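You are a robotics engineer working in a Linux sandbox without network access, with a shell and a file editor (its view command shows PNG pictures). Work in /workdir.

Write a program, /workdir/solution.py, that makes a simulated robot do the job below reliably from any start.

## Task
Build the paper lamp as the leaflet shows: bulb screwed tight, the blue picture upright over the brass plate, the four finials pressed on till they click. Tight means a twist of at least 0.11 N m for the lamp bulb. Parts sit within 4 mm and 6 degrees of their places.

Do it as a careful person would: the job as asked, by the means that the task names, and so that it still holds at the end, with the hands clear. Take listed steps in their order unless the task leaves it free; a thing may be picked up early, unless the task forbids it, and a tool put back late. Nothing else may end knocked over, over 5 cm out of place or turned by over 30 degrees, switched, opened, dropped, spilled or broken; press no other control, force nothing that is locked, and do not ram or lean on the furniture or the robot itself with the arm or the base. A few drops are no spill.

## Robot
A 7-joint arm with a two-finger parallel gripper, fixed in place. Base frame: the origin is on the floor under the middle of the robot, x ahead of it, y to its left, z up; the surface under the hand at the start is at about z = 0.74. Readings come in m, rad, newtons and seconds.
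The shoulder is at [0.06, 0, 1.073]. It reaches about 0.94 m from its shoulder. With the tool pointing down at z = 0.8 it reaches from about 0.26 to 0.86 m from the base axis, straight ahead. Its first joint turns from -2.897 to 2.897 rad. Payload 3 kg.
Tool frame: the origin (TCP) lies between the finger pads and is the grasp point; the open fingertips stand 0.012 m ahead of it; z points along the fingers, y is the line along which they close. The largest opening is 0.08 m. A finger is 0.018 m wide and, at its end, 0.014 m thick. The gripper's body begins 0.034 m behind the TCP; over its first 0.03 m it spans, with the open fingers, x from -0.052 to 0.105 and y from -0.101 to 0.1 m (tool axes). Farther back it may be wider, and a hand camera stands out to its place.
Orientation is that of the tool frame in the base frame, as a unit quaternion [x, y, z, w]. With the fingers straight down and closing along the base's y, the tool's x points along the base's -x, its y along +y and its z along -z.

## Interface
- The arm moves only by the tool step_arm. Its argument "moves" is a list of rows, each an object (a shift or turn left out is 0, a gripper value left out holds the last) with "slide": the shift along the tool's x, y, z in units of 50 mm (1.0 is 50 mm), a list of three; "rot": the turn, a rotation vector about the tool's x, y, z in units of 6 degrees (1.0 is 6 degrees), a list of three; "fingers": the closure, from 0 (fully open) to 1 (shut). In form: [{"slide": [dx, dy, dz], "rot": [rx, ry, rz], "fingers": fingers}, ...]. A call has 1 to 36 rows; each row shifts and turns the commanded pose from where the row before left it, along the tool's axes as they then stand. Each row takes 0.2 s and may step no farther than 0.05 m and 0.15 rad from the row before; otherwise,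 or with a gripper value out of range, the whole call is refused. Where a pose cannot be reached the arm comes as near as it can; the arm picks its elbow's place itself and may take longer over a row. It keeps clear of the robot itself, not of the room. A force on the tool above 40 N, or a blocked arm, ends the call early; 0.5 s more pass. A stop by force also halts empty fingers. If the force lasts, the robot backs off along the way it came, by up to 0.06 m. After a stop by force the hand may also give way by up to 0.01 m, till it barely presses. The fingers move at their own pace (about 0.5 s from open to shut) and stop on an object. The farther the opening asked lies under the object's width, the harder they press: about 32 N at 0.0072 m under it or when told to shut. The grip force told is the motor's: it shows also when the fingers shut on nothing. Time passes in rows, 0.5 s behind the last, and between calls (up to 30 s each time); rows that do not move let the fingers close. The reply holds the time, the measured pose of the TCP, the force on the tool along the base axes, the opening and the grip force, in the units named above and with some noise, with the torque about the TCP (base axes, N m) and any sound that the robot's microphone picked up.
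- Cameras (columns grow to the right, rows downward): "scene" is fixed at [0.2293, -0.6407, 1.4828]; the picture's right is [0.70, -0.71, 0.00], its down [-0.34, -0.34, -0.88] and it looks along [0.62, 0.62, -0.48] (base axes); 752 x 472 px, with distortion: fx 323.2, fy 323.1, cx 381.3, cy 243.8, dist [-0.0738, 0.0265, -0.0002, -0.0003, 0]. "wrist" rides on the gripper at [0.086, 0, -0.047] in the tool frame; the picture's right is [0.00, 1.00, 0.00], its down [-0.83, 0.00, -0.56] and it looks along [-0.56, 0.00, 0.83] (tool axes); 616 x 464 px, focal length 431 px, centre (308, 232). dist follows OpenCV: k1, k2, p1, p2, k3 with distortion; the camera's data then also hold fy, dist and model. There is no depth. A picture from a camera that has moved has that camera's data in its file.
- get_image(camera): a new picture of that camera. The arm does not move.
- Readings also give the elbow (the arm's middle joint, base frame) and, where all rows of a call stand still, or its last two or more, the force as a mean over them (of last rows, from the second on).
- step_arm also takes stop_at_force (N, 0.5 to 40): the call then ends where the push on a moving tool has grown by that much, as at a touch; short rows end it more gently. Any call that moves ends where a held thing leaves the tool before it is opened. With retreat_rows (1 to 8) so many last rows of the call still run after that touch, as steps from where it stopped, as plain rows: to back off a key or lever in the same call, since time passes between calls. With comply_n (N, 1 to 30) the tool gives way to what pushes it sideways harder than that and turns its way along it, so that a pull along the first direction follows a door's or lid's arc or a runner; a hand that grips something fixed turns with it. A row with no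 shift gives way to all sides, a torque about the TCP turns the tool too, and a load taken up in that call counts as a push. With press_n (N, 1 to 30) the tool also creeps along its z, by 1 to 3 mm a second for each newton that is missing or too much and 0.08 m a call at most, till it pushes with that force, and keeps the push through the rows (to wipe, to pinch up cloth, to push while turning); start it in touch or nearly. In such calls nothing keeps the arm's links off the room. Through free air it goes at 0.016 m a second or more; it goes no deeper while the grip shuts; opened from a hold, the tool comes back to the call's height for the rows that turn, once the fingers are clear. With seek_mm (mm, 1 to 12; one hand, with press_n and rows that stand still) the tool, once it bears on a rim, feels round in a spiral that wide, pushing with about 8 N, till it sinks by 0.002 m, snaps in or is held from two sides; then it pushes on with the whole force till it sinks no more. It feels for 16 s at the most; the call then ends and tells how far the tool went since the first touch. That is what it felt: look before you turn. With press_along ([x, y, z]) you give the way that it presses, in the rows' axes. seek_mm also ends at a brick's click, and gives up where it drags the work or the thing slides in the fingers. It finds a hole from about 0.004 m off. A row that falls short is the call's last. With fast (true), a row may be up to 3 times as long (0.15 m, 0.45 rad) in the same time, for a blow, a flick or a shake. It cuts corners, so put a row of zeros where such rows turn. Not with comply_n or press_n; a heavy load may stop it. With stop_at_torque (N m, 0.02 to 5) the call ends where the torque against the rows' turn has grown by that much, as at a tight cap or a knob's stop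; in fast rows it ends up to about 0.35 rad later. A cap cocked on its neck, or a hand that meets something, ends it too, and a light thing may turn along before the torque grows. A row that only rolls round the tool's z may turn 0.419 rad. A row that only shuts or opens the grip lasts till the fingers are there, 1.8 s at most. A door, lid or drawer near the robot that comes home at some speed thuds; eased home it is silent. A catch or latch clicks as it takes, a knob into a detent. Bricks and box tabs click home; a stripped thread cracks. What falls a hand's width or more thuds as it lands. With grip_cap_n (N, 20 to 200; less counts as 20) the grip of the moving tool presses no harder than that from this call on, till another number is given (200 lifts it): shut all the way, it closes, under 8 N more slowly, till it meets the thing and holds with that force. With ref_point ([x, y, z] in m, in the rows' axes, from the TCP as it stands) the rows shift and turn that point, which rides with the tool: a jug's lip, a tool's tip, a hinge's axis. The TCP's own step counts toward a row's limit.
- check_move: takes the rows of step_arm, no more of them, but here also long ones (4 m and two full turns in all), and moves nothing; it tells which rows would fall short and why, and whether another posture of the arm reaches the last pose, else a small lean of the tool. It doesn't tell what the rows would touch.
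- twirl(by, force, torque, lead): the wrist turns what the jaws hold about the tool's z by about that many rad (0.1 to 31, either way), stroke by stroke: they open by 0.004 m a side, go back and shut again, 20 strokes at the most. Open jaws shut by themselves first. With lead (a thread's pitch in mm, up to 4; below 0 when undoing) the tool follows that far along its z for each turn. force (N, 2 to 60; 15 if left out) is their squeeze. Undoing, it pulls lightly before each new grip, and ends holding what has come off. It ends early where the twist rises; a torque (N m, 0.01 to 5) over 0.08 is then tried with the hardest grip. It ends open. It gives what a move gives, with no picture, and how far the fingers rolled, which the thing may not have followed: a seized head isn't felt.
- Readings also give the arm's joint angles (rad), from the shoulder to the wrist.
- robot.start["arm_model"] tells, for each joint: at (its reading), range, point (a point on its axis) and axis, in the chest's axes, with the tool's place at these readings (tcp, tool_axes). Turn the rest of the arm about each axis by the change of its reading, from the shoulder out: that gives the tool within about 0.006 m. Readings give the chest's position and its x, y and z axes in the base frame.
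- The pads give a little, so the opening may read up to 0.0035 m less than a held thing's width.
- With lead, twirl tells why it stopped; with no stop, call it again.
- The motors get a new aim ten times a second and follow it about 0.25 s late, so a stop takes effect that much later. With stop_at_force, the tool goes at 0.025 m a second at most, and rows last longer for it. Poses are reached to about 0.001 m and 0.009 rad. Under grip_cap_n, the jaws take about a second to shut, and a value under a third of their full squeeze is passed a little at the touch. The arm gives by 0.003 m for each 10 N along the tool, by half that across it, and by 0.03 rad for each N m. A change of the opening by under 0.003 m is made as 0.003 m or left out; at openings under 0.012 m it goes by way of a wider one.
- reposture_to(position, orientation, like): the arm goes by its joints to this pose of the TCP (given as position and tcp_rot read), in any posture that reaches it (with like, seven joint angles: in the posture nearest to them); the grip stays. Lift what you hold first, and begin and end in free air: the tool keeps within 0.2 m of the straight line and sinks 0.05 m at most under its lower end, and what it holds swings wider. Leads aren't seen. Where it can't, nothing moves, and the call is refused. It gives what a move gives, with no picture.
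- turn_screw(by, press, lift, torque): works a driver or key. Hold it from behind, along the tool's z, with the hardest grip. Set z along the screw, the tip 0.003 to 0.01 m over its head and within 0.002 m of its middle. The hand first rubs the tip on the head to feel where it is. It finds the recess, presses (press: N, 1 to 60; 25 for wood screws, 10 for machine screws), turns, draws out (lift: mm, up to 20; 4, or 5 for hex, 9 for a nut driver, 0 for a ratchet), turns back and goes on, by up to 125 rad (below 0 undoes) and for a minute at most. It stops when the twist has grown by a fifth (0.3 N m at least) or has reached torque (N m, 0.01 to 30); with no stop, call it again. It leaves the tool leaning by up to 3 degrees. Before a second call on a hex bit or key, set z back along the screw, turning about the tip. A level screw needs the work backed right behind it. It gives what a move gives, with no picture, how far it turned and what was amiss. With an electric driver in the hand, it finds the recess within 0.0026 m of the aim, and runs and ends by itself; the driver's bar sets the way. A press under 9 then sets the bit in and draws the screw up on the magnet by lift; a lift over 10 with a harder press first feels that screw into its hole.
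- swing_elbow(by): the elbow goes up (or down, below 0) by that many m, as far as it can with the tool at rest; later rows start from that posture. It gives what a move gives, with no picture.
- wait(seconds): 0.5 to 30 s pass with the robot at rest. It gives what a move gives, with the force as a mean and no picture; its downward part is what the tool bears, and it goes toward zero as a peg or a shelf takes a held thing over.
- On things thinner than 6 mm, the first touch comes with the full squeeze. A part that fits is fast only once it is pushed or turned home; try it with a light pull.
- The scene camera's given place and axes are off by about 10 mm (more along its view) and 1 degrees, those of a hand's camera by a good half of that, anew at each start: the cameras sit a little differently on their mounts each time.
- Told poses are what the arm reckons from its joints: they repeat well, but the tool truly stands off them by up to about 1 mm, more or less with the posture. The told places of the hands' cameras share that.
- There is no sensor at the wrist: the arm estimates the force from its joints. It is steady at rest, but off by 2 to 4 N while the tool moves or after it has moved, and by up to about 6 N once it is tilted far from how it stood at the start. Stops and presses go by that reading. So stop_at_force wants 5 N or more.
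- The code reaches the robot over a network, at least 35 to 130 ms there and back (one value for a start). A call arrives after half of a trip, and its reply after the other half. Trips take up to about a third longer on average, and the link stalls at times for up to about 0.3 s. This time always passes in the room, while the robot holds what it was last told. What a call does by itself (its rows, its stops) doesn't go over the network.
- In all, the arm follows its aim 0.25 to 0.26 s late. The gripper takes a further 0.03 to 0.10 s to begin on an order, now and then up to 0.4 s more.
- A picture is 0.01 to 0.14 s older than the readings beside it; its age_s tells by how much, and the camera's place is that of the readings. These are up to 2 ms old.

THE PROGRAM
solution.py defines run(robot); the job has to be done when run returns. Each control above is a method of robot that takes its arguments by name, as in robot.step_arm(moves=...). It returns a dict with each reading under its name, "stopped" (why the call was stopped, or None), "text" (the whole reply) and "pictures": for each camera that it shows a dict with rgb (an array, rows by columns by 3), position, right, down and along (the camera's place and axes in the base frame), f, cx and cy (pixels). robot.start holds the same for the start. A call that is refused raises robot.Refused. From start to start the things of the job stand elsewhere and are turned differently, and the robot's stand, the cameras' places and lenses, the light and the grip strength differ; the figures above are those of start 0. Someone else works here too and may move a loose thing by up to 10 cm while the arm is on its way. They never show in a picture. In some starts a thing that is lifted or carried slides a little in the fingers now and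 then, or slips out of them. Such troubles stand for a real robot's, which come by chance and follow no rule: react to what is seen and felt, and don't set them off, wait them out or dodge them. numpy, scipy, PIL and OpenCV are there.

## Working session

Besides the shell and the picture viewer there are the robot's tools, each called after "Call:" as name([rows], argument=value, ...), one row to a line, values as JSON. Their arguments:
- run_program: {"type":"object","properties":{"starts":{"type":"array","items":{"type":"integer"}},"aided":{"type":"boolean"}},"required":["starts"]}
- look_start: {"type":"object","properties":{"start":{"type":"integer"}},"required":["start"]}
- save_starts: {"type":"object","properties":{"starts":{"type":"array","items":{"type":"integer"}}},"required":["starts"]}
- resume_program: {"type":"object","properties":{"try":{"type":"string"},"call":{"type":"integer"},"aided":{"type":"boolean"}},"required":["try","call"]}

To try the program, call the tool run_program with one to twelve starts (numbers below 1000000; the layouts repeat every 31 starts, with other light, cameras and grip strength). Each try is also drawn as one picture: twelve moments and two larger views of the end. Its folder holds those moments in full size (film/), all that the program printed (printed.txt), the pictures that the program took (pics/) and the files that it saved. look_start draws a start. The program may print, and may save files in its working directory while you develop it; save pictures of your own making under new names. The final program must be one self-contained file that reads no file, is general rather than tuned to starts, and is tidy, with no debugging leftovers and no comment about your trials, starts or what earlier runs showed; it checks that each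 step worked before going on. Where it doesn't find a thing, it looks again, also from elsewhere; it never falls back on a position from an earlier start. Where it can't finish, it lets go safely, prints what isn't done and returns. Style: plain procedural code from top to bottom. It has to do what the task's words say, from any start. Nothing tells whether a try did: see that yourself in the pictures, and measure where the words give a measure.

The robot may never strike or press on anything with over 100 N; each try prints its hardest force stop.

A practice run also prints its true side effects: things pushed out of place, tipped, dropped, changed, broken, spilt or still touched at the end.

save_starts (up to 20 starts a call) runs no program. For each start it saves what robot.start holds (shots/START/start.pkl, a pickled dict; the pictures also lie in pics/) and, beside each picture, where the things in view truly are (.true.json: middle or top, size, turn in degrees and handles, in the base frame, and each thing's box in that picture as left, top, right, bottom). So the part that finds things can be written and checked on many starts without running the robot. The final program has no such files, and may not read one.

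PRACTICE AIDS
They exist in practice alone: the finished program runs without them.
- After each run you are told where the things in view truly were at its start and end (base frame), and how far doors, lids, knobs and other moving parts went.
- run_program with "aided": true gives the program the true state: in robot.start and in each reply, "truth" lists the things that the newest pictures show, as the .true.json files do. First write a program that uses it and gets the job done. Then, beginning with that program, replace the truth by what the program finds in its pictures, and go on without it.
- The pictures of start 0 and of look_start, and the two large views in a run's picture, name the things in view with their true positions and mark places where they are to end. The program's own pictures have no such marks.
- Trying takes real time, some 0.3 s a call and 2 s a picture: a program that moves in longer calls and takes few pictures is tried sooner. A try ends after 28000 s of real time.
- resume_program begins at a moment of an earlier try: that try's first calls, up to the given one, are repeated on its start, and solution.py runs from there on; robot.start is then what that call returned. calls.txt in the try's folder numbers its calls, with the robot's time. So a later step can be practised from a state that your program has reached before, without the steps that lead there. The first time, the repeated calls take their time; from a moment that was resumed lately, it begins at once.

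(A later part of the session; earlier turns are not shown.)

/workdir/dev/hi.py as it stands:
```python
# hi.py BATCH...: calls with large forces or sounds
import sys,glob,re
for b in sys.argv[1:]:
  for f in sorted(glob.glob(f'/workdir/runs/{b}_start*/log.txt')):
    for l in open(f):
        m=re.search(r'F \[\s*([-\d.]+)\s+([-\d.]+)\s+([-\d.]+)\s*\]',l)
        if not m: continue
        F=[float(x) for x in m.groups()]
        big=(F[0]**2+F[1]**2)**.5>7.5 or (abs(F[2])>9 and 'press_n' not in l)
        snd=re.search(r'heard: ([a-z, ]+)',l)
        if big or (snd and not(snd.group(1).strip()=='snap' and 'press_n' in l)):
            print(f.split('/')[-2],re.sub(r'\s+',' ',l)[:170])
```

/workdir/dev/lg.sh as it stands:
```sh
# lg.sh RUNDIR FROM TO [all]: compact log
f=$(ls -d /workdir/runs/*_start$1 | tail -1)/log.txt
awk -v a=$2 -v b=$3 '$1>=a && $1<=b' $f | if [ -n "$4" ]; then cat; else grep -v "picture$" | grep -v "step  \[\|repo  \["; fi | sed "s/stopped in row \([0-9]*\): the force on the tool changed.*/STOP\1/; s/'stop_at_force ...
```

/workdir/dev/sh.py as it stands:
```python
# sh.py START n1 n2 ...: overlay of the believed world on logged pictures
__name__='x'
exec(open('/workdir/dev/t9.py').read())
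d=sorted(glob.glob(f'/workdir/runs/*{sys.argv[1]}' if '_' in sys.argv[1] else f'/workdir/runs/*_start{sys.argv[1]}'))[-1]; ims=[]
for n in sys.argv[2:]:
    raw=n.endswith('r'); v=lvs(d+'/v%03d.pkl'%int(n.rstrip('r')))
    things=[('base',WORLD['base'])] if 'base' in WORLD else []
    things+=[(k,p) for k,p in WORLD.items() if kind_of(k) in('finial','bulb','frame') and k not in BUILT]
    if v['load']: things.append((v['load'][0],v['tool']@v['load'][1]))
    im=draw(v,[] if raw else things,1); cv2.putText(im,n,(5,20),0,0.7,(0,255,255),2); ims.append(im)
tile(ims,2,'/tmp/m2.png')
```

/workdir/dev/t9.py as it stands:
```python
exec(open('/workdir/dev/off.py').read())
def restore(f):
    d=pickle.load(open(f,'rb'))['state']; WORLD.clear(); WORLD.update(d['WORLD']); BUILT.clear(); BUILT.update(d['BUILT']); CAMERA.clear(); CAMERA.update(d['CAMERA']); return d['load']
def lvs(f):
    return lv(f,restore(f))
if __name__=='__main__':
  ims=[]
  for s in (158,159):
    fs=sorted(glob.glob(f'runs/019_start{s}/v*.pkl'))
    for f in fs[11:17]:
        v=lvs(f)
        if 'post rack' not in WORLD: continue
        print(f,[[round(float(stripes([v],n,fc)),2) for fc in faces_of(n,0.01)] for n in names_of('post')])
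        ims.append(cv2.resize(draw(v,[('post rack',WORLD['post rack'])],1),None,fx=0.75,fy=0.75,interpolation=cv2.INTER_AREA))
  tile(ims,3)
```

Call:
run_program(starts=[473,475,476,477,478,479,480,481,482,483,484,486])

```text
start 473: the program ran to its end; ended at 921 s after 518 calls; force stops 0; side effects: none; picture: runs/033_start473/film.png
truly, at the start (base frame, m): paper lamp base middle [0.542, 0.212, 0.767], turned 77.0 degrees; lamp post middle [0.65, 0.515, 0.847], turned 0.0 degrees; lamp post middle [0.65, 0.465, 0.847], turned -90.0 degrees; lamp post middle [0.65, 0.415, 0.847], turned 90.0 degrees; lamp post middle [0.65, 0.365, 0.847], turned 180.0 degrees; white lattice panel middle [0.663, -0.12, 0.825], turned -90.0 degrees; white lattice panel middle [0.613, -0.12, 0.825], turned -90.0 degrees; white lattice panel middle [0.567, -0.12, 0.825], turned -90.0 degrees; blue picture panel middle [0.513, -0.12, 0.825], turned -90.0 degrees; lamp top frame middle [0.516, 0.529, 0.769], turned 124.0 degrees; lamp bulb middle [0.4, 0.061, 0.755], turned -16.0 degrees; brass finial middle [0.513, -0.006, 0.749], turned 104.0 degrees; brass finial middle [0.554, 0.377, 0.749], turned 139.0 degrees; brass finial middle [0.699, 0.353, 0.749], turned -171.0 degrees; brass finial middle [0.702, 0.028, 0.749], turned -99.0 degrees
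truly, at the end (base frame, m): paper lamp base middle [0.506, 0.213, 0.767], turned 69.0 degrees; lamp post middle [0.429, 0.178, 0.857], turned -20.0 degrees; lamp post middle [0.471, 0.29, 0.858], turned -109.0 degrees; lamp post middle [0.542, 0.136, 0.858], turned 70.0 degrees; lamp post middle [0.584, 0.248, 0.857], turned 160.0 degrees; white lattice panel middle [0.528, 0.269, 0.853], turned 159.0 degrees; white lattice panel middle [0.486, 0.156, 0.853], turned -21.0 degrees; white lattice panel middle [0.451, 0.234, 0.853], turned -111.0 degrees; blue picture panel middle [0.563, 0.192, 0.853], turned 69.0 degrees; lamp top frame middle [0.505, 0.212, 0.963], turned 69.0 degrees; lamp bulb middle [0.506, 0.213, 0.807], turned 96.0 degrees; brass finial middle [0.429, 0.178, 0.962], turned 157.0 degrees; brass finial middle [0.584, 0.248, 0.962], turned -41.0 degrees; brass finial middle [0.471, 0.29, 0.962], turned 113.0 degrees; brass finial middle [0.542, 0.136, 0.962], turned -64.0 degrees
921 The lamp is built.

start 475: the program ran to its end; ended at 837 s after 447 calls; force stops 0; side effects: none; picture: runs/033_start475/film.png
truly, at the start (base frame, m): paper lamp base middle [0.663, 0.157, 0.767], turned 14.0 degrees; lamp post middle [0.7, 0.465, 0.847], turned 0.0 degrees; lamp post middle [0.7, 0.415, 0.847], turned -90.0 degrees; lamp post middle [0.7, 0.365, 0.847], turned 90.0 degrees; lamp post middle [0.7, 0.315, 0.847], turned 180.0 degrees; white lattice panel middle [0.713, -0.17, 0.825], turned -90.0 degrees; white lattice panel middle [0.663, -0.17, 0.825], turned -90.0 degrees; white lattice panel middle [0.617, -0.17, 0.825], turned -90.0 degrees; blue picture panel middle [0.563, -0.17, 0.825], turned -90.0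 degrees; lamp top frame middle [0.546, 0.461, 0.769], turned 133.0 degrees; lamp bulb middle [0.497, -0.193, 0.755], turned -36.0 degrees; brass finial middle [0.489, 0.153, 0.749], turned -1.0 degrees; brass finial middle [0.561, -0.046, 0.749], turned 63.0 degrees; brass finial middle [0.603, 0.315, 0.749], turned -91.0 degrees; brass finial middle [0.522, -0.114, 0.749], turned -118.0 degrees
truly, at the end (base frame, m): paper lamp base middle [0.663, 0.157, 0.767], turned 14.0 degrees; lamp post middle [0.619, 0.084, 0.857], turned 15.0 degrees; lamp post middle [0.59, 0.2, 0.858], turned -74.0 degrees; lamp post middle [0.736, 0.113, 0.858], turned 104.0 degrees; lamp post middle [0.706, 0.23, 0.857], turned -165.0 degrees; white lattice panel middle [0.721, 0.172, 0.853], turned 104.0 degrees; white lattice panel middle [0.648, 0.215, 0.853], turned -166.0 degrees; white lattice panel middle [0.605, 0.142, 0.853], turned -76.0 degrees; blue picture panel middle [0.679, 0.099, 0.853], turned 14.0 degrees; lamp top frame middle [0.663, 0.157, 0.963], turned 15.0 degrees; brass finial middle [0.736, 0.113, 0.962], turned -75.0 degrees; brass finial middle [0.706, 0.23, 0.962], turned 108.0 degrees; brass finial middle [0.619, 0.084, 0.962], turned -96.0 degrees; brass finial middle [0.591, 0.2, 0.962], turned 97.0 degrees
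837 The lamp is built.

start 476: the program ran to its end; ended at 836 s after 433 calls; force stops 0; side effects: none; picture: runs/033_start476/film.png
truly, at the start (base frame, m): paper lamp base middle [0.661, -0.007, 0.767], turned -6.0 degrees; lamp post middle [0.65, 0.465, 0.847], turned 0.0 degrees; lamp post middle [0.65, 0.415, 0.847], turned -90.0 degrees; lamp post middle [0.65, 0.365, 0.847], turned 90.0 degrees; lamp post middle [0.65, 0.315, 0.847], turned 180.0 degrees; white lattice panel middle [0.663, -0.17, 0.825], turned -90.0 degrees; white lattice panel middle [0.613, -0.17, 0.825], turned -90.0 degrees; white lattice panel middle [0.567, -0.17, 0.825], turned -90.0 degrees; blue picture panel middle [0.513, -0.17, 0.825], turned -90.0 degrees; lamp top frame middle [0.488, 0.545, 0.769], turned -84.0 degrees; lamp bulb middle [0.687, 0.171, 0.755], turned 85.0 degrees; brass finial middle [0.586, 0.172, 0.749], turned -115.0 degrees; brass finial middle [0.438, -0.14, 0.749], turned 115.0 degrees; brass finial middle [0.473, -0.025, 0.749], turned 68.0 degrees; brass finial middle [0.582, 0.273, 0.749], turned -45.0 degrees
truly, at the end (base frame, m): paper lamp base middle [0.655, 0.021, 0.767], turned 0.0 degrees; lamp post middle [0.595, 0.081, 0.858], turned -88.0 degrees; lamp post middle [0.596, -0.039, 0.857], turned 1.0 degrees; lamp post middle [0.715, -0.038, 0.858], turned 91.0 degrees; lamp post middle [0.715, 0.082, 0.857], turned -179.0 degrees; white lattice panel middle [0.715, 0.022, 0.853], turned 90.0 degrees; white lattice panel middle [0.654, 0.082, 0.853], turned -180.0 degrees; white lattice panel middle [0.595, 0.022, 0.853], turned -90.0 degrees; blue picture panel middle [0.656, -0.039, 0.853],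 turned 1.0 degrees; lamp top frame middle [0.655, 0.022, 0.963], turned -180.0 degrees; brass finial middle [0.715, -0.038, 0.962], turned -92.0 degrees; brass finial middle [0.596, -0.039, 0.962], turned -98.0 degrees; brass finial middle [0.595, 0.081, 0.962], turned 149.0 degrees; brass finial middle [0.715, 0.082, 0.962], turned 89.0 degrees
836 The lamp is built.

start 477: the program ran to its end; ended at 874 s after 485 calls; force stops 0; side effects: none; picture: runs/033_start477/film.png
truly, at the start (base frame, m): paper lamp base middle [0.568, 0.064, 0.767], turned 24.0 degrees; lamp post middle [0.65, 0.415, 0.847], turned 0.0 degrees; lamp post middle [0.65, 0.365, 0.847], turned -90.0 degrees; lamp post middle [0.65, 0.315, 0.847], turned 90.0 degrees; lamp post middle [0.65, 0.265, 0.847], turned 180.0 degrees; white lattice panel middle [0.663, -0.22, 0.825], turned -90.0 degrees; white lattice panel middle [0.613, -0.22, 0.825], turned -90.0 degrees; white lattice panel middle [0.567, -0.22, 0.825], turned -90.0 degrees; blue picture panel middle [0.513, -0.22, 0.825], turned -90.0 degrees; lamp top frame middle [0.538, 0.384, 0.769], turned -94.0 degrees; lamp bulb middle [0.672, -0.079, 0.755], turned 121.0 degrees; brass finial middle [0.427, 0.102, 0.749], turned 68.0 degrees; brass finial middle [0.608, -0.089, 0.749], turned -10.0 degrees; brass finial middle [0.423, 0.039, 0.749], turned -122.0 degrees; brass finial middle [0.418, -0.222, 0.749], turned -130.0 degrees
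truly, at the end (base frame, m): paper lamp base middle [0.568, 0.064, 0.767], turned 24.0 degrees; lamp post middle [0.488, 0.094, 0.857], turned -66.0 degrees; lamp post middle [0.598, 0.144, 0.858], turned -156.0 degrees; lamp post middle [0.538, -0.015, 0.858], turned 25.0 degrees; lamp post middle [0.647, 0.034, 0.857], turned 114.0 degrees; white lattice panel middle [0.623, 0.088, 0.853], turned 114.0 degrees; white lattice panel middle [0.544, 0.119, 0.853], turned -156.0 degrees; white lattice panel middle [0.513, 0.039, 0.853], turned -66.0 degrees; blue picture panel middle [0.592, 0.009, 0.853], turned 24.0 degrees; lamp top frame middle [0.568, 0.065, 0.963], turned -156.0 degrees; brass finial middle [0.538, -0.015, 0.962], turned -76.0 degrees; brass finial middle [0.647, 0.034, 0.962], turned -99.0 degrees; brass finial middle [0.598, 0.143, 0.962], turned 121.0 degrees; brass finial middle [0.488, 0.094, 0.962], turned 112.0 degrees
874 The lamp is built.

start 478: the program ran to its end; ended at 906 s after 473 calls; force stops 0; side effects: none; picture: runs/033_start478/film.png
truly, at the start (base frame, m): paper lamp base middle [0.728, 0.012, 0.767], turned 81.0 degrees; lamp post middle [0.75, 0.365, 0.847], turned 0.0 degrees; lamp post middle [0.75, 0.315, 0.847], turned -90.0 degrees; lamp post middle [0.75, 0.265, 0.847], turned 90.0 degrees; lamp post middle [0.75, 0.215, 0.847], turned 180.0 degrees; white lattice panel middle [0.763, -0.27, 0.825], turned -90.0 degrees; white lattice panel middle [0.713, -0.27, 0.825], turned -90.0 degrees; white lattice panel middle [0.667, -0.27, 0.825], turned -90.0 degrees; blue picture panel middle [0.613, -0.27, 0.825], turned -90.0 degrees; lamp top frame middle [0.596, 0.26, 0.769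], turned -152.0 degrees; lamp bulb middle [0.568, -0.335, 0.755], turned -2.0 degrees; brass finial middle [0.783, 0.161, 0.749], turned -81.0 degrees; brass finial middle [0.526, 0.067, 0.749], turned -121.0 degrees; brass finial middle [0.58, -0.154, 0.749], turned 74.0 degrees; brass finial middle [0.491, 0.125, 0.749], turned -162.0 degrees
truly, at the end (base frame, m): paper lamp base middle [0.729, 0.012, 0.767], turned 81.0 degrees; lamp post middle [0.66, -0.039, 0.857], turned -9.0 degrees; lamp post middle [0.679, 0.08, 0.858], turned -99.0 degrees; lamp post middle [0.779, -0.057, 0.858], turned 81.0 degrees; lamp post middle [0.798, 0.061, 0.857], turned 171.0 degrees; white lattice panel middle [0.738, 0.071, 0.853], turned 171.0 degrees; white lattice panel middle [0.67, 0.021, 0.853], turned -99.0 degrees; white lattice panel middle [0.719, -0.048, 0.853], turned -9.0 degrees; blue picture panel middle [0.789, 0.002, 0.853], turned 81.0 degrees; lamp top frame middle [0.729, 0.012, 0.963], turned -99.0 degrees; brass finial middle [0.798, 0.061, 0.962], turned -8.0 degrees; brass finial middle [0.66, -0.039, 0.962], turned -117.0 degrees; brass finial middle [0.679, 0.08, 0.962], turned 133.0 degrees; brass finial middle [0.779, -0.056, 0.962], turned -100.0 degrees
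906 The lamp is built.

start 479: the program ran to its end; ended at 973 s after 538 calls; force stops 0; side effects: none; picture: runs/033_start479/film.png
truly, at the start (base frame, m): paper lamp base middle [0.658, 0.252, 0.767], turned -98.0 degrees; lamp post middle [0.7, 0.565, 0.847], turned 0.0 degrees; lamp post middle [0.7, 0.515, 0.847], turned -90.0 degrees; lamp post middle [0.7, 0.465, 0.847], turned 90.0 degrees; lamp post middle [0.7, 0.415, 0.847], turned 180.0 degrees; white lattice panel middle [0.713, -0.07, 0.825], turned -90.0 degrees; white lattice panel middle [0.663, -0.07, 0.825], turned -90.0 degrees; white lattice panel middle [0.617, -0.07, 0.825], turned -90.0 degrees; blue picture panel middle [0.563, -0.07, 0.825], turned -90.0 degrees; lamp top frame middle [0.511, 0.582, 0.769], turned -170.0 degrees; lamp bulb middle [0.456, 0.234, 0.755], turned 156.0 degrees; brass finial middle [0.582, 0.393, 0.749], turned 136.0 degrees; brass finial middle [0.653, 0.597, 0.749], turned 19.0 degrees; brass finial middle [0.646, 0.408, 0.749], turned 101.0 degrees; brass finial middle [0.706, 0.123, 0.749], turned -112.0 degrees
truly, at the end (base frame, m): paper lamp base middle [0.658, 0.252, 0.767], turned -98.0 degrees; lamp post middle [0.59, 0.201, 0.857], turned -7.0 degrees; lamp post middle [0.606, 0.32, 0.858], turned -96.0 degrees; lamp post middle [0.709, 0.185, 0.858], turned 85.0 degrees; lamp post middle [0.725, 0.304, 0.857], turned 173.0 degrees; white lattice panel middle [0.717, 0.244, 0.853], turned 82.0 degrees; white lattice panel middle [0.666, 0.311, 0.853], turned 172.0 degrees; white lattice panel middle [0.649, 0.193, 0.853], turned -8.0 degrees; blue picture panel middle [0.598, 0.261, 0.853], turned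 -98.0 degrees; lamp top frame middle [0.657, 0.252, 0.963], turned 83.0 degrees; brass finial middle [0.606, 0.319, 0.962], turned 111.0 degrees; brass finial middle [0.709, 0.185, 0.962], turned -38.0 degrees; brass finial middle [0.59, 0.201, 0.962], turned -94.0 degrees; brass finial middle [0.725, 0.304, 0.962], turned -39.0 degrees
973 The lamp is built.

start 480: the program ran to its end; ended at 893 s after 464 calls; force stops 0; side effects: none; picture: runs/033_start480/film.png
truly, at the start (base frame, m): paper lamp base middle [0.65, 0.153, 0.767], turned 4.0 degrees; lamp post middle [0.7, 0.515, 0.847], turned 0.0 degrees; lamp post middle [0.7, 0.465, 0.847], turned -90.0 degrees; lamp post middle [0.7, 0.415, 0.847], turned 90.0 degrees; lamp post middle [0.7, 0.365, 0.847], turned 180.0 degrees; white lattice panel middle [0.713, -0.12, 0.825], turned -90.0 degrees; white lattice panel middle [0.663, -0.12, 0.825], turned -90.0 degrees; white lattice panel middle [0.617, -0.12, 0.825], turned -90.0 degrees; blue picture panel middle [0.563, -0.12, 0.825], turned -90.0 degrees; lamp top frame middle [0.565, 0.459, 0.769], turned -77.0 degrees; lamp bulb middle [0.777, -0.027, 0.755], turned -107.0 degrees; brass finial middle [0.576, -0.029, 0.749], turned -157.0 degrees; brass finial middle [0.774, 0.333, 0.749], turned 172.0 degrees; brass finial middle [0.505, 0.163, 0.749], turned -30.0 degrees; brass finial middle [0.498, 0.095, 0.749], turned -119.0 degrees
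truly, at the end (base frame, m): paper lamp base middle [0.65, 0.153, 0.767], turned 4.0 degrees; lamp post middle [0.595, 0.089, 0.857], turned 4.0 degrees; lamp post middle [0.586, 0.21, 0.857], turned -86.0 degrees; lamp post middle [0.715, 0.098, 0.857], turned 93.0 degrees; lamp post middle [0.706, 0.218, 0.857], turned -176.0 degrees; white lattice panel middle [0.711, 0.158, 0.853], turned 94.0 degrees; white lattice panel middle [0.647, 0.213, 0.853], turned -176.0 degrees; white lattice panel middle [0.591, 0.15, 0.853], turned -86.0 degrees; blue picture panel middle [0.655, 0.094, 0.853], turned 4.0 degrees; lamp top frame middle [0.651, 0.153, 0.963], turned -176.0 degrees; brass finial middle [0.715, 0.098, 0.962], turned -53.0 degrees; brass finial middle [0.706, 0.218, 0.962], turned 114.0 degrees; brass finial middle [0.595, 0.089, 0.962], turned -108.0 degrees; brass finial middle [0.586, 0.21, 0.962], turned -174.0 degrees
592 Trouble: the fingers did not get hold of the frame.
893 The lamp is built.

start 481: the program ran to its end; ended at 961 s after 540 calls; force stops 0; side effects: none; picture: runs/033_start481/film.png
truly, at the start (base frame, m): paper lamp base middle [0.559, 0.125, 0.767], turned -2.0 degrees; lamp post middle [0.7, 0.465, 0.847], turned 0.0 degrees; lamp post middle [0.7, 0.415, 0.847], turned -90.0 degrees; lamp post middle [0.7, 0.365, 0.847], turned 90.0 degrees; lamp post middle [0.7, 0.315, 0.847], turned 180.0 degrees; white lattice panel middle [0.713, -0.17, 0.825], turned -90.0 degrees; white lattice panel middle [0.663, -0.17, 0.825], turned -90.0 degrees; white lattice panel middle [0.617, -0.17, 0.825], turned -90.0 degrees; blue picture panel middle [0.563, -0.17, 0.825], turned -90.0 degrees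; lamp top frame middle [0.55, 0.42, 0.769], turned -152.0 degrees; lamp bulb middle [0.424, 0.015, 0.755], turned 46.0 degrees; brass finial middle [0.698, 0.235, 0.749], turned -164.0 degrees; brass finial middle [0.67, -0.037, 0.749], turned -99.0 degrees; brass finial middle [0.438, 0.164, 0.749], turned -54.0 degrees; brass finial middle [0.687, 0.163, 0.749], turned 150.0 degrees
truly, at the end (base frame, m): paper lamp base middle [0.559, 0.125, 0.767], turned -3.0 degrees; lamp post middle [0.495, 0.068, 0.857], turned -3.0 degrees; lamp post middle [0.502, 0.188, 0.857], turned -93.0 degrees; lamp post middle [0.616, 0.062, 0.857], turned 88.0 degrees; lamp post middle [0.622, 0.182, 0.857], turned 177.0 degrees; white lattice panel middle [0.619, 0.122, 0.853], turned 87.0 degrees; white lattice panel middle [0.561, 0.185, 0.853], turned 178.0 degrees; white lattice panel middle [0.499, 0.128, 0.853], turned -93.0 degrees; blue picture panel middle [0.555, 0.064, 0.853], turned -3.0 degrees; lamp top frame middle [0.559, 0.125, 0.963], turned 177.0 degrees; brass finial middle [0.502, 0.188, 0.962], turned 35.0 degrees; brass finial middle [0.622, 0.182, 0.962], turned 63.0 degrees; brass finial middle [0.616, 0.062, 0.962], turned -47.0 degrees; brass finial middle [0.495, 0.068, 0.962], turned -105.0 degrees
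842 Trouble: the finial is not where it should be.
961 Not done: the finial 1 is not in place.

start 482: the program ran to its end; ended at 1026 s after 542 calls; force stops 0; side effects: none; picture: runs/033_start482/film.png
truly, at the start (base frame, m): paper lamp base middle [0.77, 0.195, 0.767], turned 102.0 degrees; lamp post middle [0.75, 0.515, 0.847], turned 0.0 degrees; lamp post middle [0.75, 0.465, 0.847], turned -90.0 degrees; lamp post middle [0.75, 0.415, 0.847], turned 90.0 degrees; lamp post middle [0.75, 0.365, 0.847], turned 180.0 degrees; white lattice panel middle [0.763, -0.12, 0.825], turned -90.0 degrees; white lattice panel middle [0.713, -0.12, 0.825], turned -90.0 degrees; white lattice panel middle [0.667, -0.12, 0.825], turned -90.0 degrees; blue picture panel middle [0.613, -0.12, 0.825], turned -90.0 degrees; lamp top frame middle [0.613, 0.454, 0.769], turned 62.0 degrees; lamp bulb middle [0.891, -0.158, 0.755], turned -16.0 degrees; brass finial middle [0.478, 0.401, 0.749], turned -48.0 degrees; brass finial middle [0.759, 0.02, 0.749], turned 152.0 degrees; brass finial middle [0.731, -0.029, 0.749], turned 47.0 degrees; brass finial middle [0.644, 0.046, 0.749], turned -4.0 degrees
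truly, at the end (base frame, m): paper lamp base middle [0.705, 0.186, 0.767], turned 94.0 degrees; lamp post middle [0.649, 0.121, 0.857], turned 4.0 degrees; lamp post middle [0.641, 0.242, 0.858], turned -86.0 degrees; lamp post middle [0.769, 0.13, 0.858], turned 93.0 degrees; lamp post middle [0.761, 0.25, 0.857], turned -177.0 degrees; white lattice panel middle [0.7, 0.246, 0.853], turned -176.0 degrees; white lattice panel middle [0.709, 0.126, 0.853], turned 4.0 degrees; white lattice panel middle [0.645, 0.182, 0.853], turned -86.0 degrees; blue picture panel middle [0.765, 0.19, 0.853], turned 94.0 degrees; lamp top frame middle [0.705, 0.186, 0.963], turned 94.0 degrees; brass finial middle [0.761, 0.25, 0.962], turned -48.0 degrees; brass finial middle [0.769, 0.13, 0.962], turned -57.0 degrees; brass finial middle [0.641, 0.241, 0.962], turned -168.0 degrees; brass finial middle [0.649, 0.121, 0.962], turned -75.0 degrees
1026 The lamp is built.

start 483: the program ran to its end; ended at 1149 s after 872 calls; force stops 0; side effects: none; picture: runs/033_start483/film.png
truly, at the start (base frame, m): paper lamp base middle [0.532, 0.285, 0.767], turned 166.0 degrees; lamp post middle [0.7, 0.515, 0.847], turned 0.0 degrees; lamp post middle [0.7, 0.465, 0.847], turned -90.0 degrees; lamp post middle [0.7, 0.415, 0.847], turned 90.0 degrees; lamp post middle [0.7, 0.365, 0.847], turned 180.0 degrees; white lattice panel middle [0.713, -0.12, 0.825], turned -90.0 degrees; white lattice panel middle [0.663, -0.12, 0.825], turned -90.0 degrees; white lattice panel middle [0.617, -0.12, 0.825], turned -90.0 degrees; blue picture panel middle [0.563, -0.12, 0.825], turned -90.0 degrees; lamp top frame middle [0.498, 0.554, 0.769], turned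 143.0 degrees; lamp bulb middle [0.62, 0.141, 0.755], turned 157.0 degrees; brass finial middle [0.505, -0.058, 0.749], turned 168.0 degrees; brass finial middle [0.65, 0.449, 0.749], turned 157.0 degrees; brass finial middle [0.533, 0.106, 0.749], turned 45.0 degrees; brass finial middle [0.702, 0.303, 0.749], turned -10.0 degrees
truly, at the end (base frame, m): paper lamp base middle [0.5, 0.261, 0.767], turned 167.0 degrees; lamp post middle [0.7, 0.515, 0.847], turned 0.0 degrees; lamp post middle [0.7, 0.465, 0.847], turned -90.0 degrees; lamp post middle [0.7, 0.415, 0.847], turned 90.0 degrees; lamp post middle [0.821, 0.417, 0.75], turned 143.0 degrees; white lattice panel middle [0.713, -0.12, 0.825], turned -90.0 degrees; white lattice panel middle [0.663, -0.12, 0.825], turned -90.0 degrees; white lattice panel middle [0.617, -0.12, 0.825], turned -90.0 degrees; blue picture panel middle [0.563, -0.12, 0.825], turned -90.0 degrees; lamp top frame middle [0.498, 0.554, 0.769], turned 143.0 degrees; lamp bulb middle [0.5, 0.261, 0.807], turned 71.0 degrees; brass finial middle [0.505, -0.058, 0.749], turned 168.0 degrees; brass finial middle [0.65, 0.449, 0.749], turned 157.0 degrees; brass finial middle [0.68, 0.038, 0.749], turned -134.0 degrees; brass finial middle [0.584, 0.031, 0.749], turned -45.0 degrees; paper lamp leaflet middle [0.905, 0.155, 0.873], turned -84.0 degrees
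184 Trouble: the base slipped out of the fingers.
566 Trouble: the post does not go into its seat.
663 Trouble: the post does not go back into its rack.
759 Trouble: the post does not go back into its rack.
855 Trouble: the post does not go back into its rack.
951 Trouble: the post does not go back into its rack.
1046 Trouble: the post does not go back into its rack.
1149 Not done: the post 0 is not in place; the post 1 is not in place; the post 2 is not in place; the post 3 is not in place; the panel 0 is not in place; the panel 1 is not in place; the panel 2 is not in place; the panel 3 is not in place; the frame is not in place; the finial 0 is not in place; the finial 1 is not in place; the finial 2 is not in place; the finial 3 is not in place.

start 484: the program ran to its end; ended at 1006 s after 526 calls; force stops 0; side effects: none; picture: runs/033_start484/film.png
truly, at the start (base frame, m): paper lamp base middle [0.755, 0.107, 0.767], turned -90.0 degrees; lamp post middle [0.7, 0.465, 0.847], turned 0.0 degrees; lamp post middle [0.7, 0.415, 0.847], turned -90.0 degrees; lamp post middle [0.7, 0.365, 0.847], turned 90.0 degrees; lamp post middle [0.7, 0.315, 0.847], turned 180.0 degrees; white lattice panel middle [0.713, -0.17, 0.825], turned -90.0 degrees; white lattice panel middle [0.663, -0.17, 0.825], turned -90.0 degrees; white lattice panel middle [0.617, -0.17, 0.825], turned -90.0 degrees; blue picture panel middle [0.563, -0.17, 0.825], turned -90.0 degrees; lamp top frame middle [0.539, 0.514, 0.769], turned 95.0 degrees; lamp bulb middle [0.584, 0.05, 0.755], turned -103.0 degrees; brass finial middle [0.549, 0.273, 0.749], turned 122.0 degrees; brass finial middle [0.564, -0.037, 0.749], turned 166.0 degrees; brass finial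 middle [0.432, 0.166, 0.749], turned 144.0 degrees; brass finial middle [0.604, 0.142, 0.749], turned -140.0 degrees
truly, at the end (base frame, m): paper lamp base middle [0.715, 0.106, 0.767], turned -83.0 degrees; lamp post middle [0.663, 0.039, 0.857], turned 7.0 degrees; lamp post middle [0.648, 0.158, 0.858], turned -83.0 degrees; lamp post middle [0.782, 0.054, 0.858], turned 97.0 degrees; lamp post middle [0.767, 0.173, 0.857], turned -173.0 degrees; white lattice panel middle [0.774, 0.113, 0.853], turned 97.0 degrees; white lattice panel middle [0.707, 0.165, 0.853], turned -173.0 degrees; white lattice panel middle [0.722, 0.046, 0.853], turned 7.0 degrees; blue picture panel middle [0.655, 0.098, 0.853], turned -83.0 degrees; lamp top frame middle [0.714, 0.106, 0.963], turned 97.0 degrees; lamp bulb middle [0.715, 0.106, 0.807], turned 124.0 degrees; brass finial middle [0.782, 0.054, 0.962], turned 127.0 degrees; brass finial middle [0.663, 0.039, 0.962], turned -103.0 degrees; brass finial middle [0.648, 0.157, 0.962], turned 128.0 degrees; brass finial middle [0.767, 0.173, 0.962], turned -14.0 degrees; paper lamp leaflet middle [0.958, 0.028, 0.873], turned -90.0 degrees
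794 Trouble: the finial slipped out of the fingers.
1005 The lamp is built.

start 486: the program ran to its end; ended at 1176 s after 652 calls; force stops 1, the hardest at 40 N; side effects: none; picture: runs/033_start486/film.png
truly, at the start (base frame, m): paper lamp base middle [0.83, -0.027, 0.767], turned -102.0 degrees; lamp post middle [0.8, 0.415, 0.847], turned 0.0 degrees; lamp post middle [0.8, 0.365, 0.847], turned -90.0 degrees; lamp post middle [0.8, 0.315, 0.847], turned 90.0 degrees; lamp post middle [0.8, 0.265, 0.847], turned 180.0 degrees; white lattice panel middle [0.813, -0.22, 0.825], turned -90.0 degrees; white lattice panel middle [0.763, -0.22, 0.825], turned -90.0 degrees; white lattice panel middle [0.717, -0.22, 0.825], turned -90.0 degrees; blue picture panel middle [0.663, -0.22, 0.825], turned -90.0 degrees; lamp top frame middle [0.629, 0.412, 0.769], turned 158.0 degrees; lamp bulb middle [0.926, -0.18, 0.755], turned -22.0 degrees; brass finial middle [0.851, 0.12, 0.749], turned 57.0 degrees; brass finial middle [0.761, 0.157, 0.749], turned -9.0 degrees; brass finial middle [0.567, 0.241, 0.749], turned -114.0 degrees; brass finial middle [0.598, -0.187, 0.749], turned -174.0 degrees
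truly, at the end (base frame, m): paper lamp base middle [0.722, -0.029, 0.767], turned -95.0 degrees; lamp post middle [0.658, -0.084, 0.857], turned -4.0 degrees; lamp post middle [0.668, 0.035, 0.858], turned -95.0 degrees; lamp post middle [0.778, -0.093, 0.858], turned 85.0 degrees; lamp post middle [0.787, 0.026, 0.857], turned 176.0 degrees; white lattice panel middle [0.718, -0.089, 0.853], turned -5.0 degrees; white lattice panel middle [0.728, 0.03, 0.853], turned 175.0 degrees; white lattice panel middle [0.783, -0.034, 0.853], turned 86.0 degrees; blue picture panel middle [0.662, -0.024, 0.853], turned -95.0 degrees; lamp top frame middle [0.722, -0.029, 0.963], turned 86.0 degrees; brass finial middle [0.778, -0.093, 0.962], turned -110.0 degrees; brass finial middle [0.668, 0.035, 0.962], turned 105.0 degrees; brass finial middle [0.658, -0.084, 0.962], turned -115.0 degrees; brass finial middle [0.787, 0.026, 0.962], turned -46.0 degrees
141 Trouble: the base is not where it should be.
207 Trouble: the base is not where it should be.
325 Trouble: the bulb is not where it should be.
403 Trouble: the bulb has moved.
1176 The lamp is built.
```

```bash
cd /workdir; grep -l "slipped" runs/*/printed.txt | while read f; do echo $f $(grep -h slipped $f | awk '{print $1,$4}') "|" $(tail -1 $f | cut -c1-60); done; ls runs | wc -l; python3 dev/hi.py 033 | grep -v "g 29\|g 3[012]\|heard: snap', 'stopped"
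```

```text
runs/020_start172/printed.txt 138 base | KeyError: 'base'
runs/020_start173/printed.txt 164 bulb 373 post | 502 Not done.
runs/024_start181/printed.txt 745 finial 880 finial | 973 Not seen in place: ['post:3', 'panel:0', 'panel:3']
runs/024_start186/printed.txt 287 post 788 finial | 929 Not seen in place: ['panel:0']
runs/025_start219/printed.txt 552 panel | 828 Not done: the panel 0 is not in place; the panel 2 is no
runs/025_start223/printed.txt 432 post | 930 The lamp is built.
runs/025_start232/printed.txt 791 finial | 914 The lamp is built.
runs/029_start313/printed.txt 155 base | 985 The lamp is built.
runs/029_start315/printed.txt 874 finial | 1029 The lamp is built.
runs/029_start327/printed.txt 212 bulb | 400 Not done: the bulb is not in place; the post 0 is not in
runs/030_start353/printed.txt 645 panel | 816 Not done: the panel 0 is not in place; the frame is not
runs/031_start420/printed.txt 943 finial 1060 finial | 1138 The lamp is built.
runs/031_start431/printed.txt 605 finial | 1221 Not done: the finial 3 is not in place.
runs/032_start493/printed.txt 671 finial | 961 The lamp is built.
runs/033_start483/printed.txt 184 base | 1149 Not done: the post 0 is not in place; the post 1 is not
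runs/033_start484/printed.txt 794 finial | 1005 The lamp is built.
158
033_start475  148.5 #73 step {'stop_at_force': 6} [663.6 156.5 829.7] F [-8. -2. -2.] g 36.1 ['stopped in row 3: the force on the tool changed by as much as was asked; th'] 
033_start475  641.6 #332 step {'stop_at_force': 13} [707.5 233.3 956.8] F [-5. -0. 11.] g 17.1 
033_start476  803.1 #416 step [592.7 84.8 960.3] F [-2. 4. 3.] g 33.5 ['heard: pop'] 
033_start479  941.8 #520 step [711.5 178. 959.5] F [ 1. -3. 1.] g 33.7 ['heard: pop'] 
033_start483  473.7 #258 step [570.7 307. 959.3] F [ 1. 0. 12.] g 19.2 
033_start483  474.5 #259 step [570.7 306.1 958.8] F [-0. -0. 13.] g 19.2 
033_start483 1051.3 #787 step [699.6 365.7 946.8] F [-2. -1. 10.] g 19.2 
033_start486 1018.9 #554 step {'stop_at_force': 20} [789.8 26.1 959.6] F [ 2. -1. 2.] g 17.3 ['heard: snap', 'stops so far: 1, the hardest at 40 N', 'stopped in row 18: the force on t
033_start486 1062.2 #579 step {'stop_at_force': 20} [ 778.6 -100.6 959.5] F [1. 1. 0.] g 16.6 ['heard: snap', 'stops so far: 1, the hardest at 40 N', 'stopped in row 16: the force on 
033_start486 1105.9 #606 step {'stop_at_force': 14} [656.8 -87.7 958.9] F [-0. 2. 0.] g 17.0 ['heard: snap', 'stops so far: 1, the hardest at 40 N', 'stopped in row 9: the force on th
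033_start486 1156.9 #640 step {'stop_at_force': 14} [667.4 39.9 960.4] F [-4. -1. 1.] g 17.0 ['heard: snap', 'stops so far: 1, the hardest at 40 N', 'stopped in row 8: the force on th
```

```bash
cd /workdir && bash dev/lg.sh 483 165 480 | cut -c1-170 | head -120
```

```text
 165.2 follow finial:1 True [(0.93, 173)] 
 165.2 TAKE base at [531.79 284.37 773.15] lean 0 skew 0 w 52
 174.8 follow base True [(1.0, 1124)] 
 175.9 #93 step {saf: 10} [531.8 284.8 788.6] F [-2. -2. 0.] g 52.1 
 181.2 PUT DOWN [502.85 261.85 773.15]
 183.8 PRINT Trouble: the base slipped out of the fingers.
 210.9 follow frame True [(0.96, 2291)] 
 210.9 follow bulb True [(0.86, 500)] 
 210.9 follow finial:0 True [(0.96, 213)] 
 210.9 follow finial:1 True [(0.95, 255)] 
 210.9 follow finial:2 True [(0.99, 287)] 
 210.9 follow finial:3 True [(0.96, 139)] 
 218.1 follow base False [(0.09, 94)] 
 218.1 search base True [(0.85, 2761)] [500.28 261.86 773. ]
 218.1 SITE [500.28 261.86 773. ] from [500.28 261.86 773. ]
 218.1 TAKE bulb at [590.4 128.41 746.83] lean 0 skew 0 w 56
 230.8 follow bulb True [(0.99, 209)] 
 231.9 #127 step {saf: 10} [632.9 145. 758.8] F [ 0. -1. -1.] g 56.4 
 246.1 load bulb [(1.0, 100), (1.0, 100), (1.0, 99), (0.0, 0), (0.01, 0), (1.0, 99), (0.24, 28), (0.23, 27), (0.15, 20), (1.0, 100)] change [0.28 0. 0.07] [-0. 0. -0.] 
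 246.1 follow base True [(0.81, 331)] 
 246.1 #136 step {saf: 8} [500.2 261.8 856.6] F [-0. 1. 0.] g 36.2 
 250.0 #140 step {saf: 5} [500. 261.4 830.4] F [0. 1. 1.] g 36.2 ['STOP20
 254.8 enter True 0.4
 254.8 #141 step {saf: 6} [500. 261.5 830.4] F [-1. 0. 2.] g 36.2 ['STOP4
 256.3 lower rest 0.4
 262.8 follow base True [(1.0, 980)] 
 262.8 sits bulb True (1.0, 110)
 267.2 follow base True [(1.0, 1095)] 
 267.2 #151 step {saf: 10} [500.1 261.4 829.9] F [-2. -0. 0.] g 56.2 
 270.9 #152 twir {'by': 25, 'force': 15, 'torque': 0.2, 'lead': 3} [499.8 261.6 822.7] F [-0. -1. -1.] g 56.2 ['fingers rolled: 17.104', 'strokes: 6']
 334.0 #153 twir {'by': 25, 'force': 15, 'torque': 0.2, 'lead': 3} [500. 261.9 821.7] F [-1. -0. -2.] g 55.9 ['fingers rolled: 1.518', 'strokes: 3', 'stopped: the twist a
 359.8 TAKE post:0 at [699.49 364.92 763.98] lean 0 skew 0 w 36
 365.8 follow post:0 True [(0.93, 355)] 
 366.8 #161 step {saf: 10} [699.5 365.1 916.1] F [-2. -2. -0.] g 35.9 
 375.8 load post:0 [(0.71, 281), (0.74, 288)] change [ 0. -0.2 0. ] [ 0.11 -0. -0. ] 
 375.8 follow base True [(0.84, 535)] 
 375.8 #168 step {saf: 8} [570.5 306.1 956.6] F [-1. -1. 0.] g 19.2 
 379.8 #172 step {saf: 5} [570.8 306.8 943.1] F [ 0. -2. 2.] g 19.2 ['STOP11
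 383.9 #174 step {saf: 8} [571. 304.6 953.4] F [ 0. -3. -1.] g 19.2 
 387.0 #178 step {saf: 5} [572.7 305.1 943.5] F [-2. -1. 1.] g 19.2 ['STOP7
 390.2 #180 step {saf: 8} [571.8 307.5 952.9] F [ 0. -2. -1.] g 19.2 
 393.3 #184 step {saf: 5} [572.4 307.8 943.3] F [-2. -2. 0.] g 19.2 ['STOP6
 396.2 #186 step {saf: 8} [568.8 307.4 953.5] F [-1. -2. -1.] g 19.2 
 399.3 #190 step {saf: 5} [569.6 306.6 943.3] F [-0. 1. 1.] g 19.2 ['STOP9
 402.8 #192 step {saf: 8} [572.5 306.7 953. ] F [-2. 1. -3.] g 19.2 
 406.1 #196 step {saf: 5} [573.7 305.4 943.4] F [-1. -2. 1.] g 19.2 ['STOP7
 409.3 #198 step {saf: 8} [572. 307.3 953.5] F [ 1. -0. -0.] g 19.2 
 412.6 #202 step {saf: 5} [572. 306.7 943.3] F [-1. -1. -1.] g 19.2 ['STOP9
 416.0 #204 step {saf: 8} [568.4 305.4 953.5] F [-2. -1. -2.] g 19.2 
 419.1 #208 step {saf: 5} [569.4 304.5 943.5] F [-1. -2. 1.] g 19.2 ['STOP7
 422.3 #210 step {saf: 8} [573. 308.1 953.1] F [-2. -1. -1.] g 19.2 
 425.6 #214 step {saf: 5} [573.7 307.6 943.7] F [-2. -1. 1.] g 19.2 ['STOP9
 429.0 #216 step {saf: 8} [572.5 304.3 953.3] F [-2. -0. -2.] g 19.2 
 432.1 #220 step {saf: 5} [573.6 305.3 943.5] F [ 0. -2. 1.] g 19.2 ['STOP7
 435.3 #222 step {saf: 8} [570.1 308.5 953.7] F [-1. -3. -3.] g 19.2 
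 438.6 #226 step {saf: 5} [569.7 308.8 943.7] F [-0. -0. 2.] g 19.2 ['STOP7
 441.7 #228 step {saf: 8} [570.6 302.9 953.9] F [-1. 1. -2.] g 19.2 
 445.0 #232 step {saf: 5} [570.7 303.4 943.5] F [-1. -2. 2.] g 19.2 ['STOP6
 448.0 #234 step {saf: 8} [573. 310.5 953.5] F [-2. -2. -2.] g 19.2 
 451.3 #238 step {saf: 5} [572.7 310. 943.9] F [-2. -1. 1.] g 19.2 ['STOP8
 454.6 #240 step {saf: 8} [567.7 307.5 953.9] F [ 2. -1. -2.] g 19.2 
 457.9 #244 step {saf: 5} [568.1 308. 944. ] F [-2. -2. 0.] g 19.2 ['STOP7
 461.1 #246 step {saf: 8} [575. 305.9 953.5] F [-3. -1. -0.] g 19.2 
 464.4 #250 step {saf: 5} [574.4 305.6 944.3] F [-3. -2. 1.] g 19.2 ['STOP7
 467.6 enter False 27.2
 467.6 #252 step {saf: 15} [574. 305.3 973.3] F [-2. 0. -4.] g 19.2 
 471.3 load post:0 [(0.49, 188), (0.49, 188)] change [0. 0. 0.] [0. 0. 0.] 
 471.3 follow base True [(0.83, 531)] 
 471.3 #256 step {saf: 8} [571.7 306.5 960. ] F [-1. -1. 5.] g 19.2 
 475.2 #260 step {saf: 5} [569.8 306.2 956.8] F [-2. 1. 1.] g 19.2 ['STOP6
 478.1 #262 step {saf: 8} [570.1 304. 966.9] F [-1. 0. -0.] g 19.2 
```

```bash
cd /workdir && bash dev/lg.sh 476 785 836 all | cut -c1-150; echo; bash dev/lg.sh 479 925 965 all | cut -c1-150
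```

```text
 786.3 #405 repo [ 592.4 84.6 1040.2] F [-2. 3. 2.] g 16.6 
 787.7 #406 step [ 592.3 84.5 1001.3] F [-2. 5. 2.] g 16.6 
 790.1 #408 picture
 790.1 load finial:0 [(0.71, 93), (0.68, 69), (0.37, 28), (0.0, 0), (0.04, 3), (0.62, 62), (0.2, 27), (0.39, 48), (0.23, 36), (0.73, 87)] change [-0.2
 790.1 follow base True [(0.72, 767)] 
 790.1 #409 step {saf: 8} [592.5 84.8 985.4] F [-3. 4. 3.] g 16.6 
 791.9 #410 step [592.4 84.6 983.3] F [-3. 4. 4.] g 16.6 
 792.8 #411 step [593.3 85.2 981.5] F [-3. 4. 4.] g 16.6 
 793.6 #412 step [592.5 84.7 979.4] F [-3. 4. 4.] g 16.6 
 794.4 #413 step {saf: 5} [592.6 84.5 960.8] F [-2. 5. 4.] g 16.6 ['STOP21
 799.5 enter True 2.5
 799.5 #414 step {saf: 6} [592.8 84.6 960.8] F [-2. 5. 5.] g 16.6 ['STOP4
 801.0 lower rest 2.5
 801.0 #415 step {saf: 14} [593.5 84.7 959.6] F [-2. 5. 3.] g 16.6 ['heard: snap', 'STOP7
 803.1 #416 step [592.7 84.8 960.3] F [-2. 4. 3.] g 33.5 ['heard: pop']
 804.1 #417 step [570.3 137.4 975.2] F [-2. 5. 4.] g 33.5 
 805.7 #418 step [570.3 137.3 975.1] F [-1. 5. 4.] g 0.0 
 806.9 #419 step [ 570.2 137.7 1039.7] F [-2. 4. 1.] g 0.0 
 808.2 #420 repo [542.6 87.2 977.8] F [-2. 3. 2.] g 0.0 
 810.3 #421 repo [ 600.2 82.7 1020.7] F [-0. 0. -1.] g 0.0 
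 812.4 #422 step {saf: 6} [600.5 83.6 990.9] F [0. 1. 0.] g 0.0 ['STOP19
 816.8 #423 step {saf: 20} [600.7 83.8 989.7] F [0. 2. 2.] g 0.0 ['heard: snap', 'STOP16
 820.6 #424 step [ 600.1 83.4 1029.3] F [ 0. 2. -0.] g 0.0 
 822.3 #425 repo [ 566.6 21.7 1134.9] F [ 1. 1. -0.] g 0.0 
 826.2 #427 picture
 826.2 follow base True [(0.75, 1361)] 
 826.2 sits frame True (0.85, 711)
 826.2 sits finial:0 False (0.46, 73)
 826.2 sits finial:1 True (0.66, 71)
 826.2 sits finial:2 True (0.55, 60)
 826.2 sits finial:3 False (0.39, 62)
 826.2 #428 repo [ 587.1 119.5 1122.1] F [-0. 1. 1.] g 0.0 
 830.4 #430 picture
 830.4 follow base True [(0.73, 1433)] 
 830.4 sits finial:0 False (0.36, 58)
 830.4 sits finial:3 True (0.8, 84)
 830.4 #431 repo [ 586.5 -77.4 1121.7] F [ 2. 1. -1.] g 0.0 

 925.5 #510 picture
 925.5 load finial:3 [(0.73, 95), (0.67, 72), (0.18, 14), (0.19, 15), (0.02, 1), (0.53, 59), (0.28, 42), (0.34, 53), (0.19, 28), (0.73, 98)] change [ 
 925.5 follow base False [(0.46, 449)] 
 925.5 #511 step {saf: 8} [711.4 178.7 984.7] F [ 1. -2. 1.] g 16.7 
 927.2 #512 step [711. 178.8 982.8] F [ 1. -2. 1.] g 16.7 
 927.9 #513 step [711.6 179.7 980.8] F [ 1. -2. 1.] g 16.7 
 928.7 #514 step [711.1 178.6 978.7] F [ 1. -2. 0.] g 16.7 
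 929.5 #515 step {saf: 5} [711.5 178.6 960.6] F [ 1. -2. 4.] g 16.7 
 934.0 enter True 2.8
 934.0 #516 step {saf: 6} [712.1 178.9 960.6] F [ 1. -2. 2.] g 16.7 ['STOP4
 935.4 #517 step {saf: 9} [711.9 179. 960.6] F [ 1. -2. 2.] g 16.7 ['STOP7
 937.3 #518 step {saf: 13} [711.8 178.9 960.7] F [ 1. -2. 3.] g 16.7 ['STOP8
 939.5 lower rest 2.9
 939.5 #519 step {saf: 14} [712. 178.9 959.3] F [ 1. -3. -1.] g 16.7 ['heard: snap', 'STOP8
 941.8 #520 step [711.5 178. 959.5] F [ 1. -3. 1.] g 33.7 ['heard: pop']
 942.8 #521 step [726.1 122.6 974. ] F [ 1. -2. 0.] g 33.7 
 944.3 #522 step [726.1 122.6 974. ] F [ 1. -2. 0.] g 0.0 
 945.4 #523 step [ 725.8 123.1 1041.5] F [ 1. -2. -0.] g 0.0 
 946.6 #524 repo [ 696.6 165.2 1025.1] F [ 0. -1. -0.] g 0.0 
 947.9 #525 repo [ 693.1 170.6 1025.5] F [ 0. 0. -2.] g 0.0 
 949.3 #526 repo [ 715.1 186.7 1020.4] F [-0. -0. -1.] g 0.0 
 950.6 #527 step {saf: 6} [715.9 186.8 990.9] F [-1. -0. 1.] g 0.0 ['STOP19
 955.0 #528 step {saf: 20} [716. 187.2 990. ] F [-1. 0. 3.] g 0.0 ['heard: snap', 'STOP17
 958.9 #529 step [ 715. 187.2 1029.1] F [-0. 0. 0.] g 0.0 
 960.4 #530 repo [ 569.3 251.2 1134. ] F [ 0. 0. -1.] g 0.0 
 963.7 #532 picture
 963.7 follow base True [(0.65, 1174)] 
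 963.7 sits frame True (0.71, 575)
 963.7 sits finial:0 True (0.7, 78)
 963.7 sits finial:1 False (0.43, 74)
 963.7 sits finial:2 False (0.41, 65)
 963.7 sits finial:3 True (0.66, 74)
 963.7 #533 repo [ 588.2 350.1 1121.8] F [-0. -0. -1.] g 0.0 
```

```bash
cd /workdir && bash dev/lg.sh 483 359 380 all | cut -c1-150; python3 dev/sh.py 483 159 167 167r 255 255r 150
```

```text
 359.8 TAKE post:0 at [699.49 364.92 763.98] lean 0 skew 0 w 36
 359.8 #156 step [499.6 261.7 891.5] F [-2. -0. -1.] g 35.9 
 362.0 #157 repo [699.4 365.4 986.2] F [-2. -2. -1.] g 35.9 
 365.8 #159 picture
 365.8 follow post:0 True [(0.93, 355)] 
 365.8 #160 step [699.4 364.9 950.8] F [-2. -1. -0.] g 35.9 
 366.8 #161 step {saf: 10} [699.5 365.1 916.1] F [-2. -2. -0.] g 35.9 
 369.0 #162 step [699.4 365.1 915.8] F [-1. -2. -0.] g 19.7 
 370.0 #163 step [699. 364.9 955.6] F [-1. -0. -1.] g 19.2 
 371.5 #164 step [698.8 365. 979.7] F [-1. -2. -3.] g 19.2 
 372.5 #165 repo [572.1 307.7 973.1] F [-1. -0. 0.] g 19.2 
 375.8 #167 picture
 375.8 load post:0 [(0.71, 281), (0.74, 288)] change [ 0. -0.2 0. ] [ 0.11 -0. -0. ] 
 375.8 follow base True [(0.84, 535)] 
 375.8 #168 step {saf: 8} [570.5 306.1 956.6] F [-1. -1. 0.] g 19.2 
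 377.4 #169 step [570.9 307.3 954.6] F [-0. -2. 2.] g 19.2 
 378.2 #170 step [570.4 306.1 953.4] F [-1. -1. 0.] g 19.2 
 379.0 #171 step [570.6 306.3 950.6] F [-0. -1. 1.] g 19.2 
 379.8 #172 step {saf: 5} [570.8 306.8 943.1] F [ 0. -2. 2.] g 19.2 ['STOP11
```

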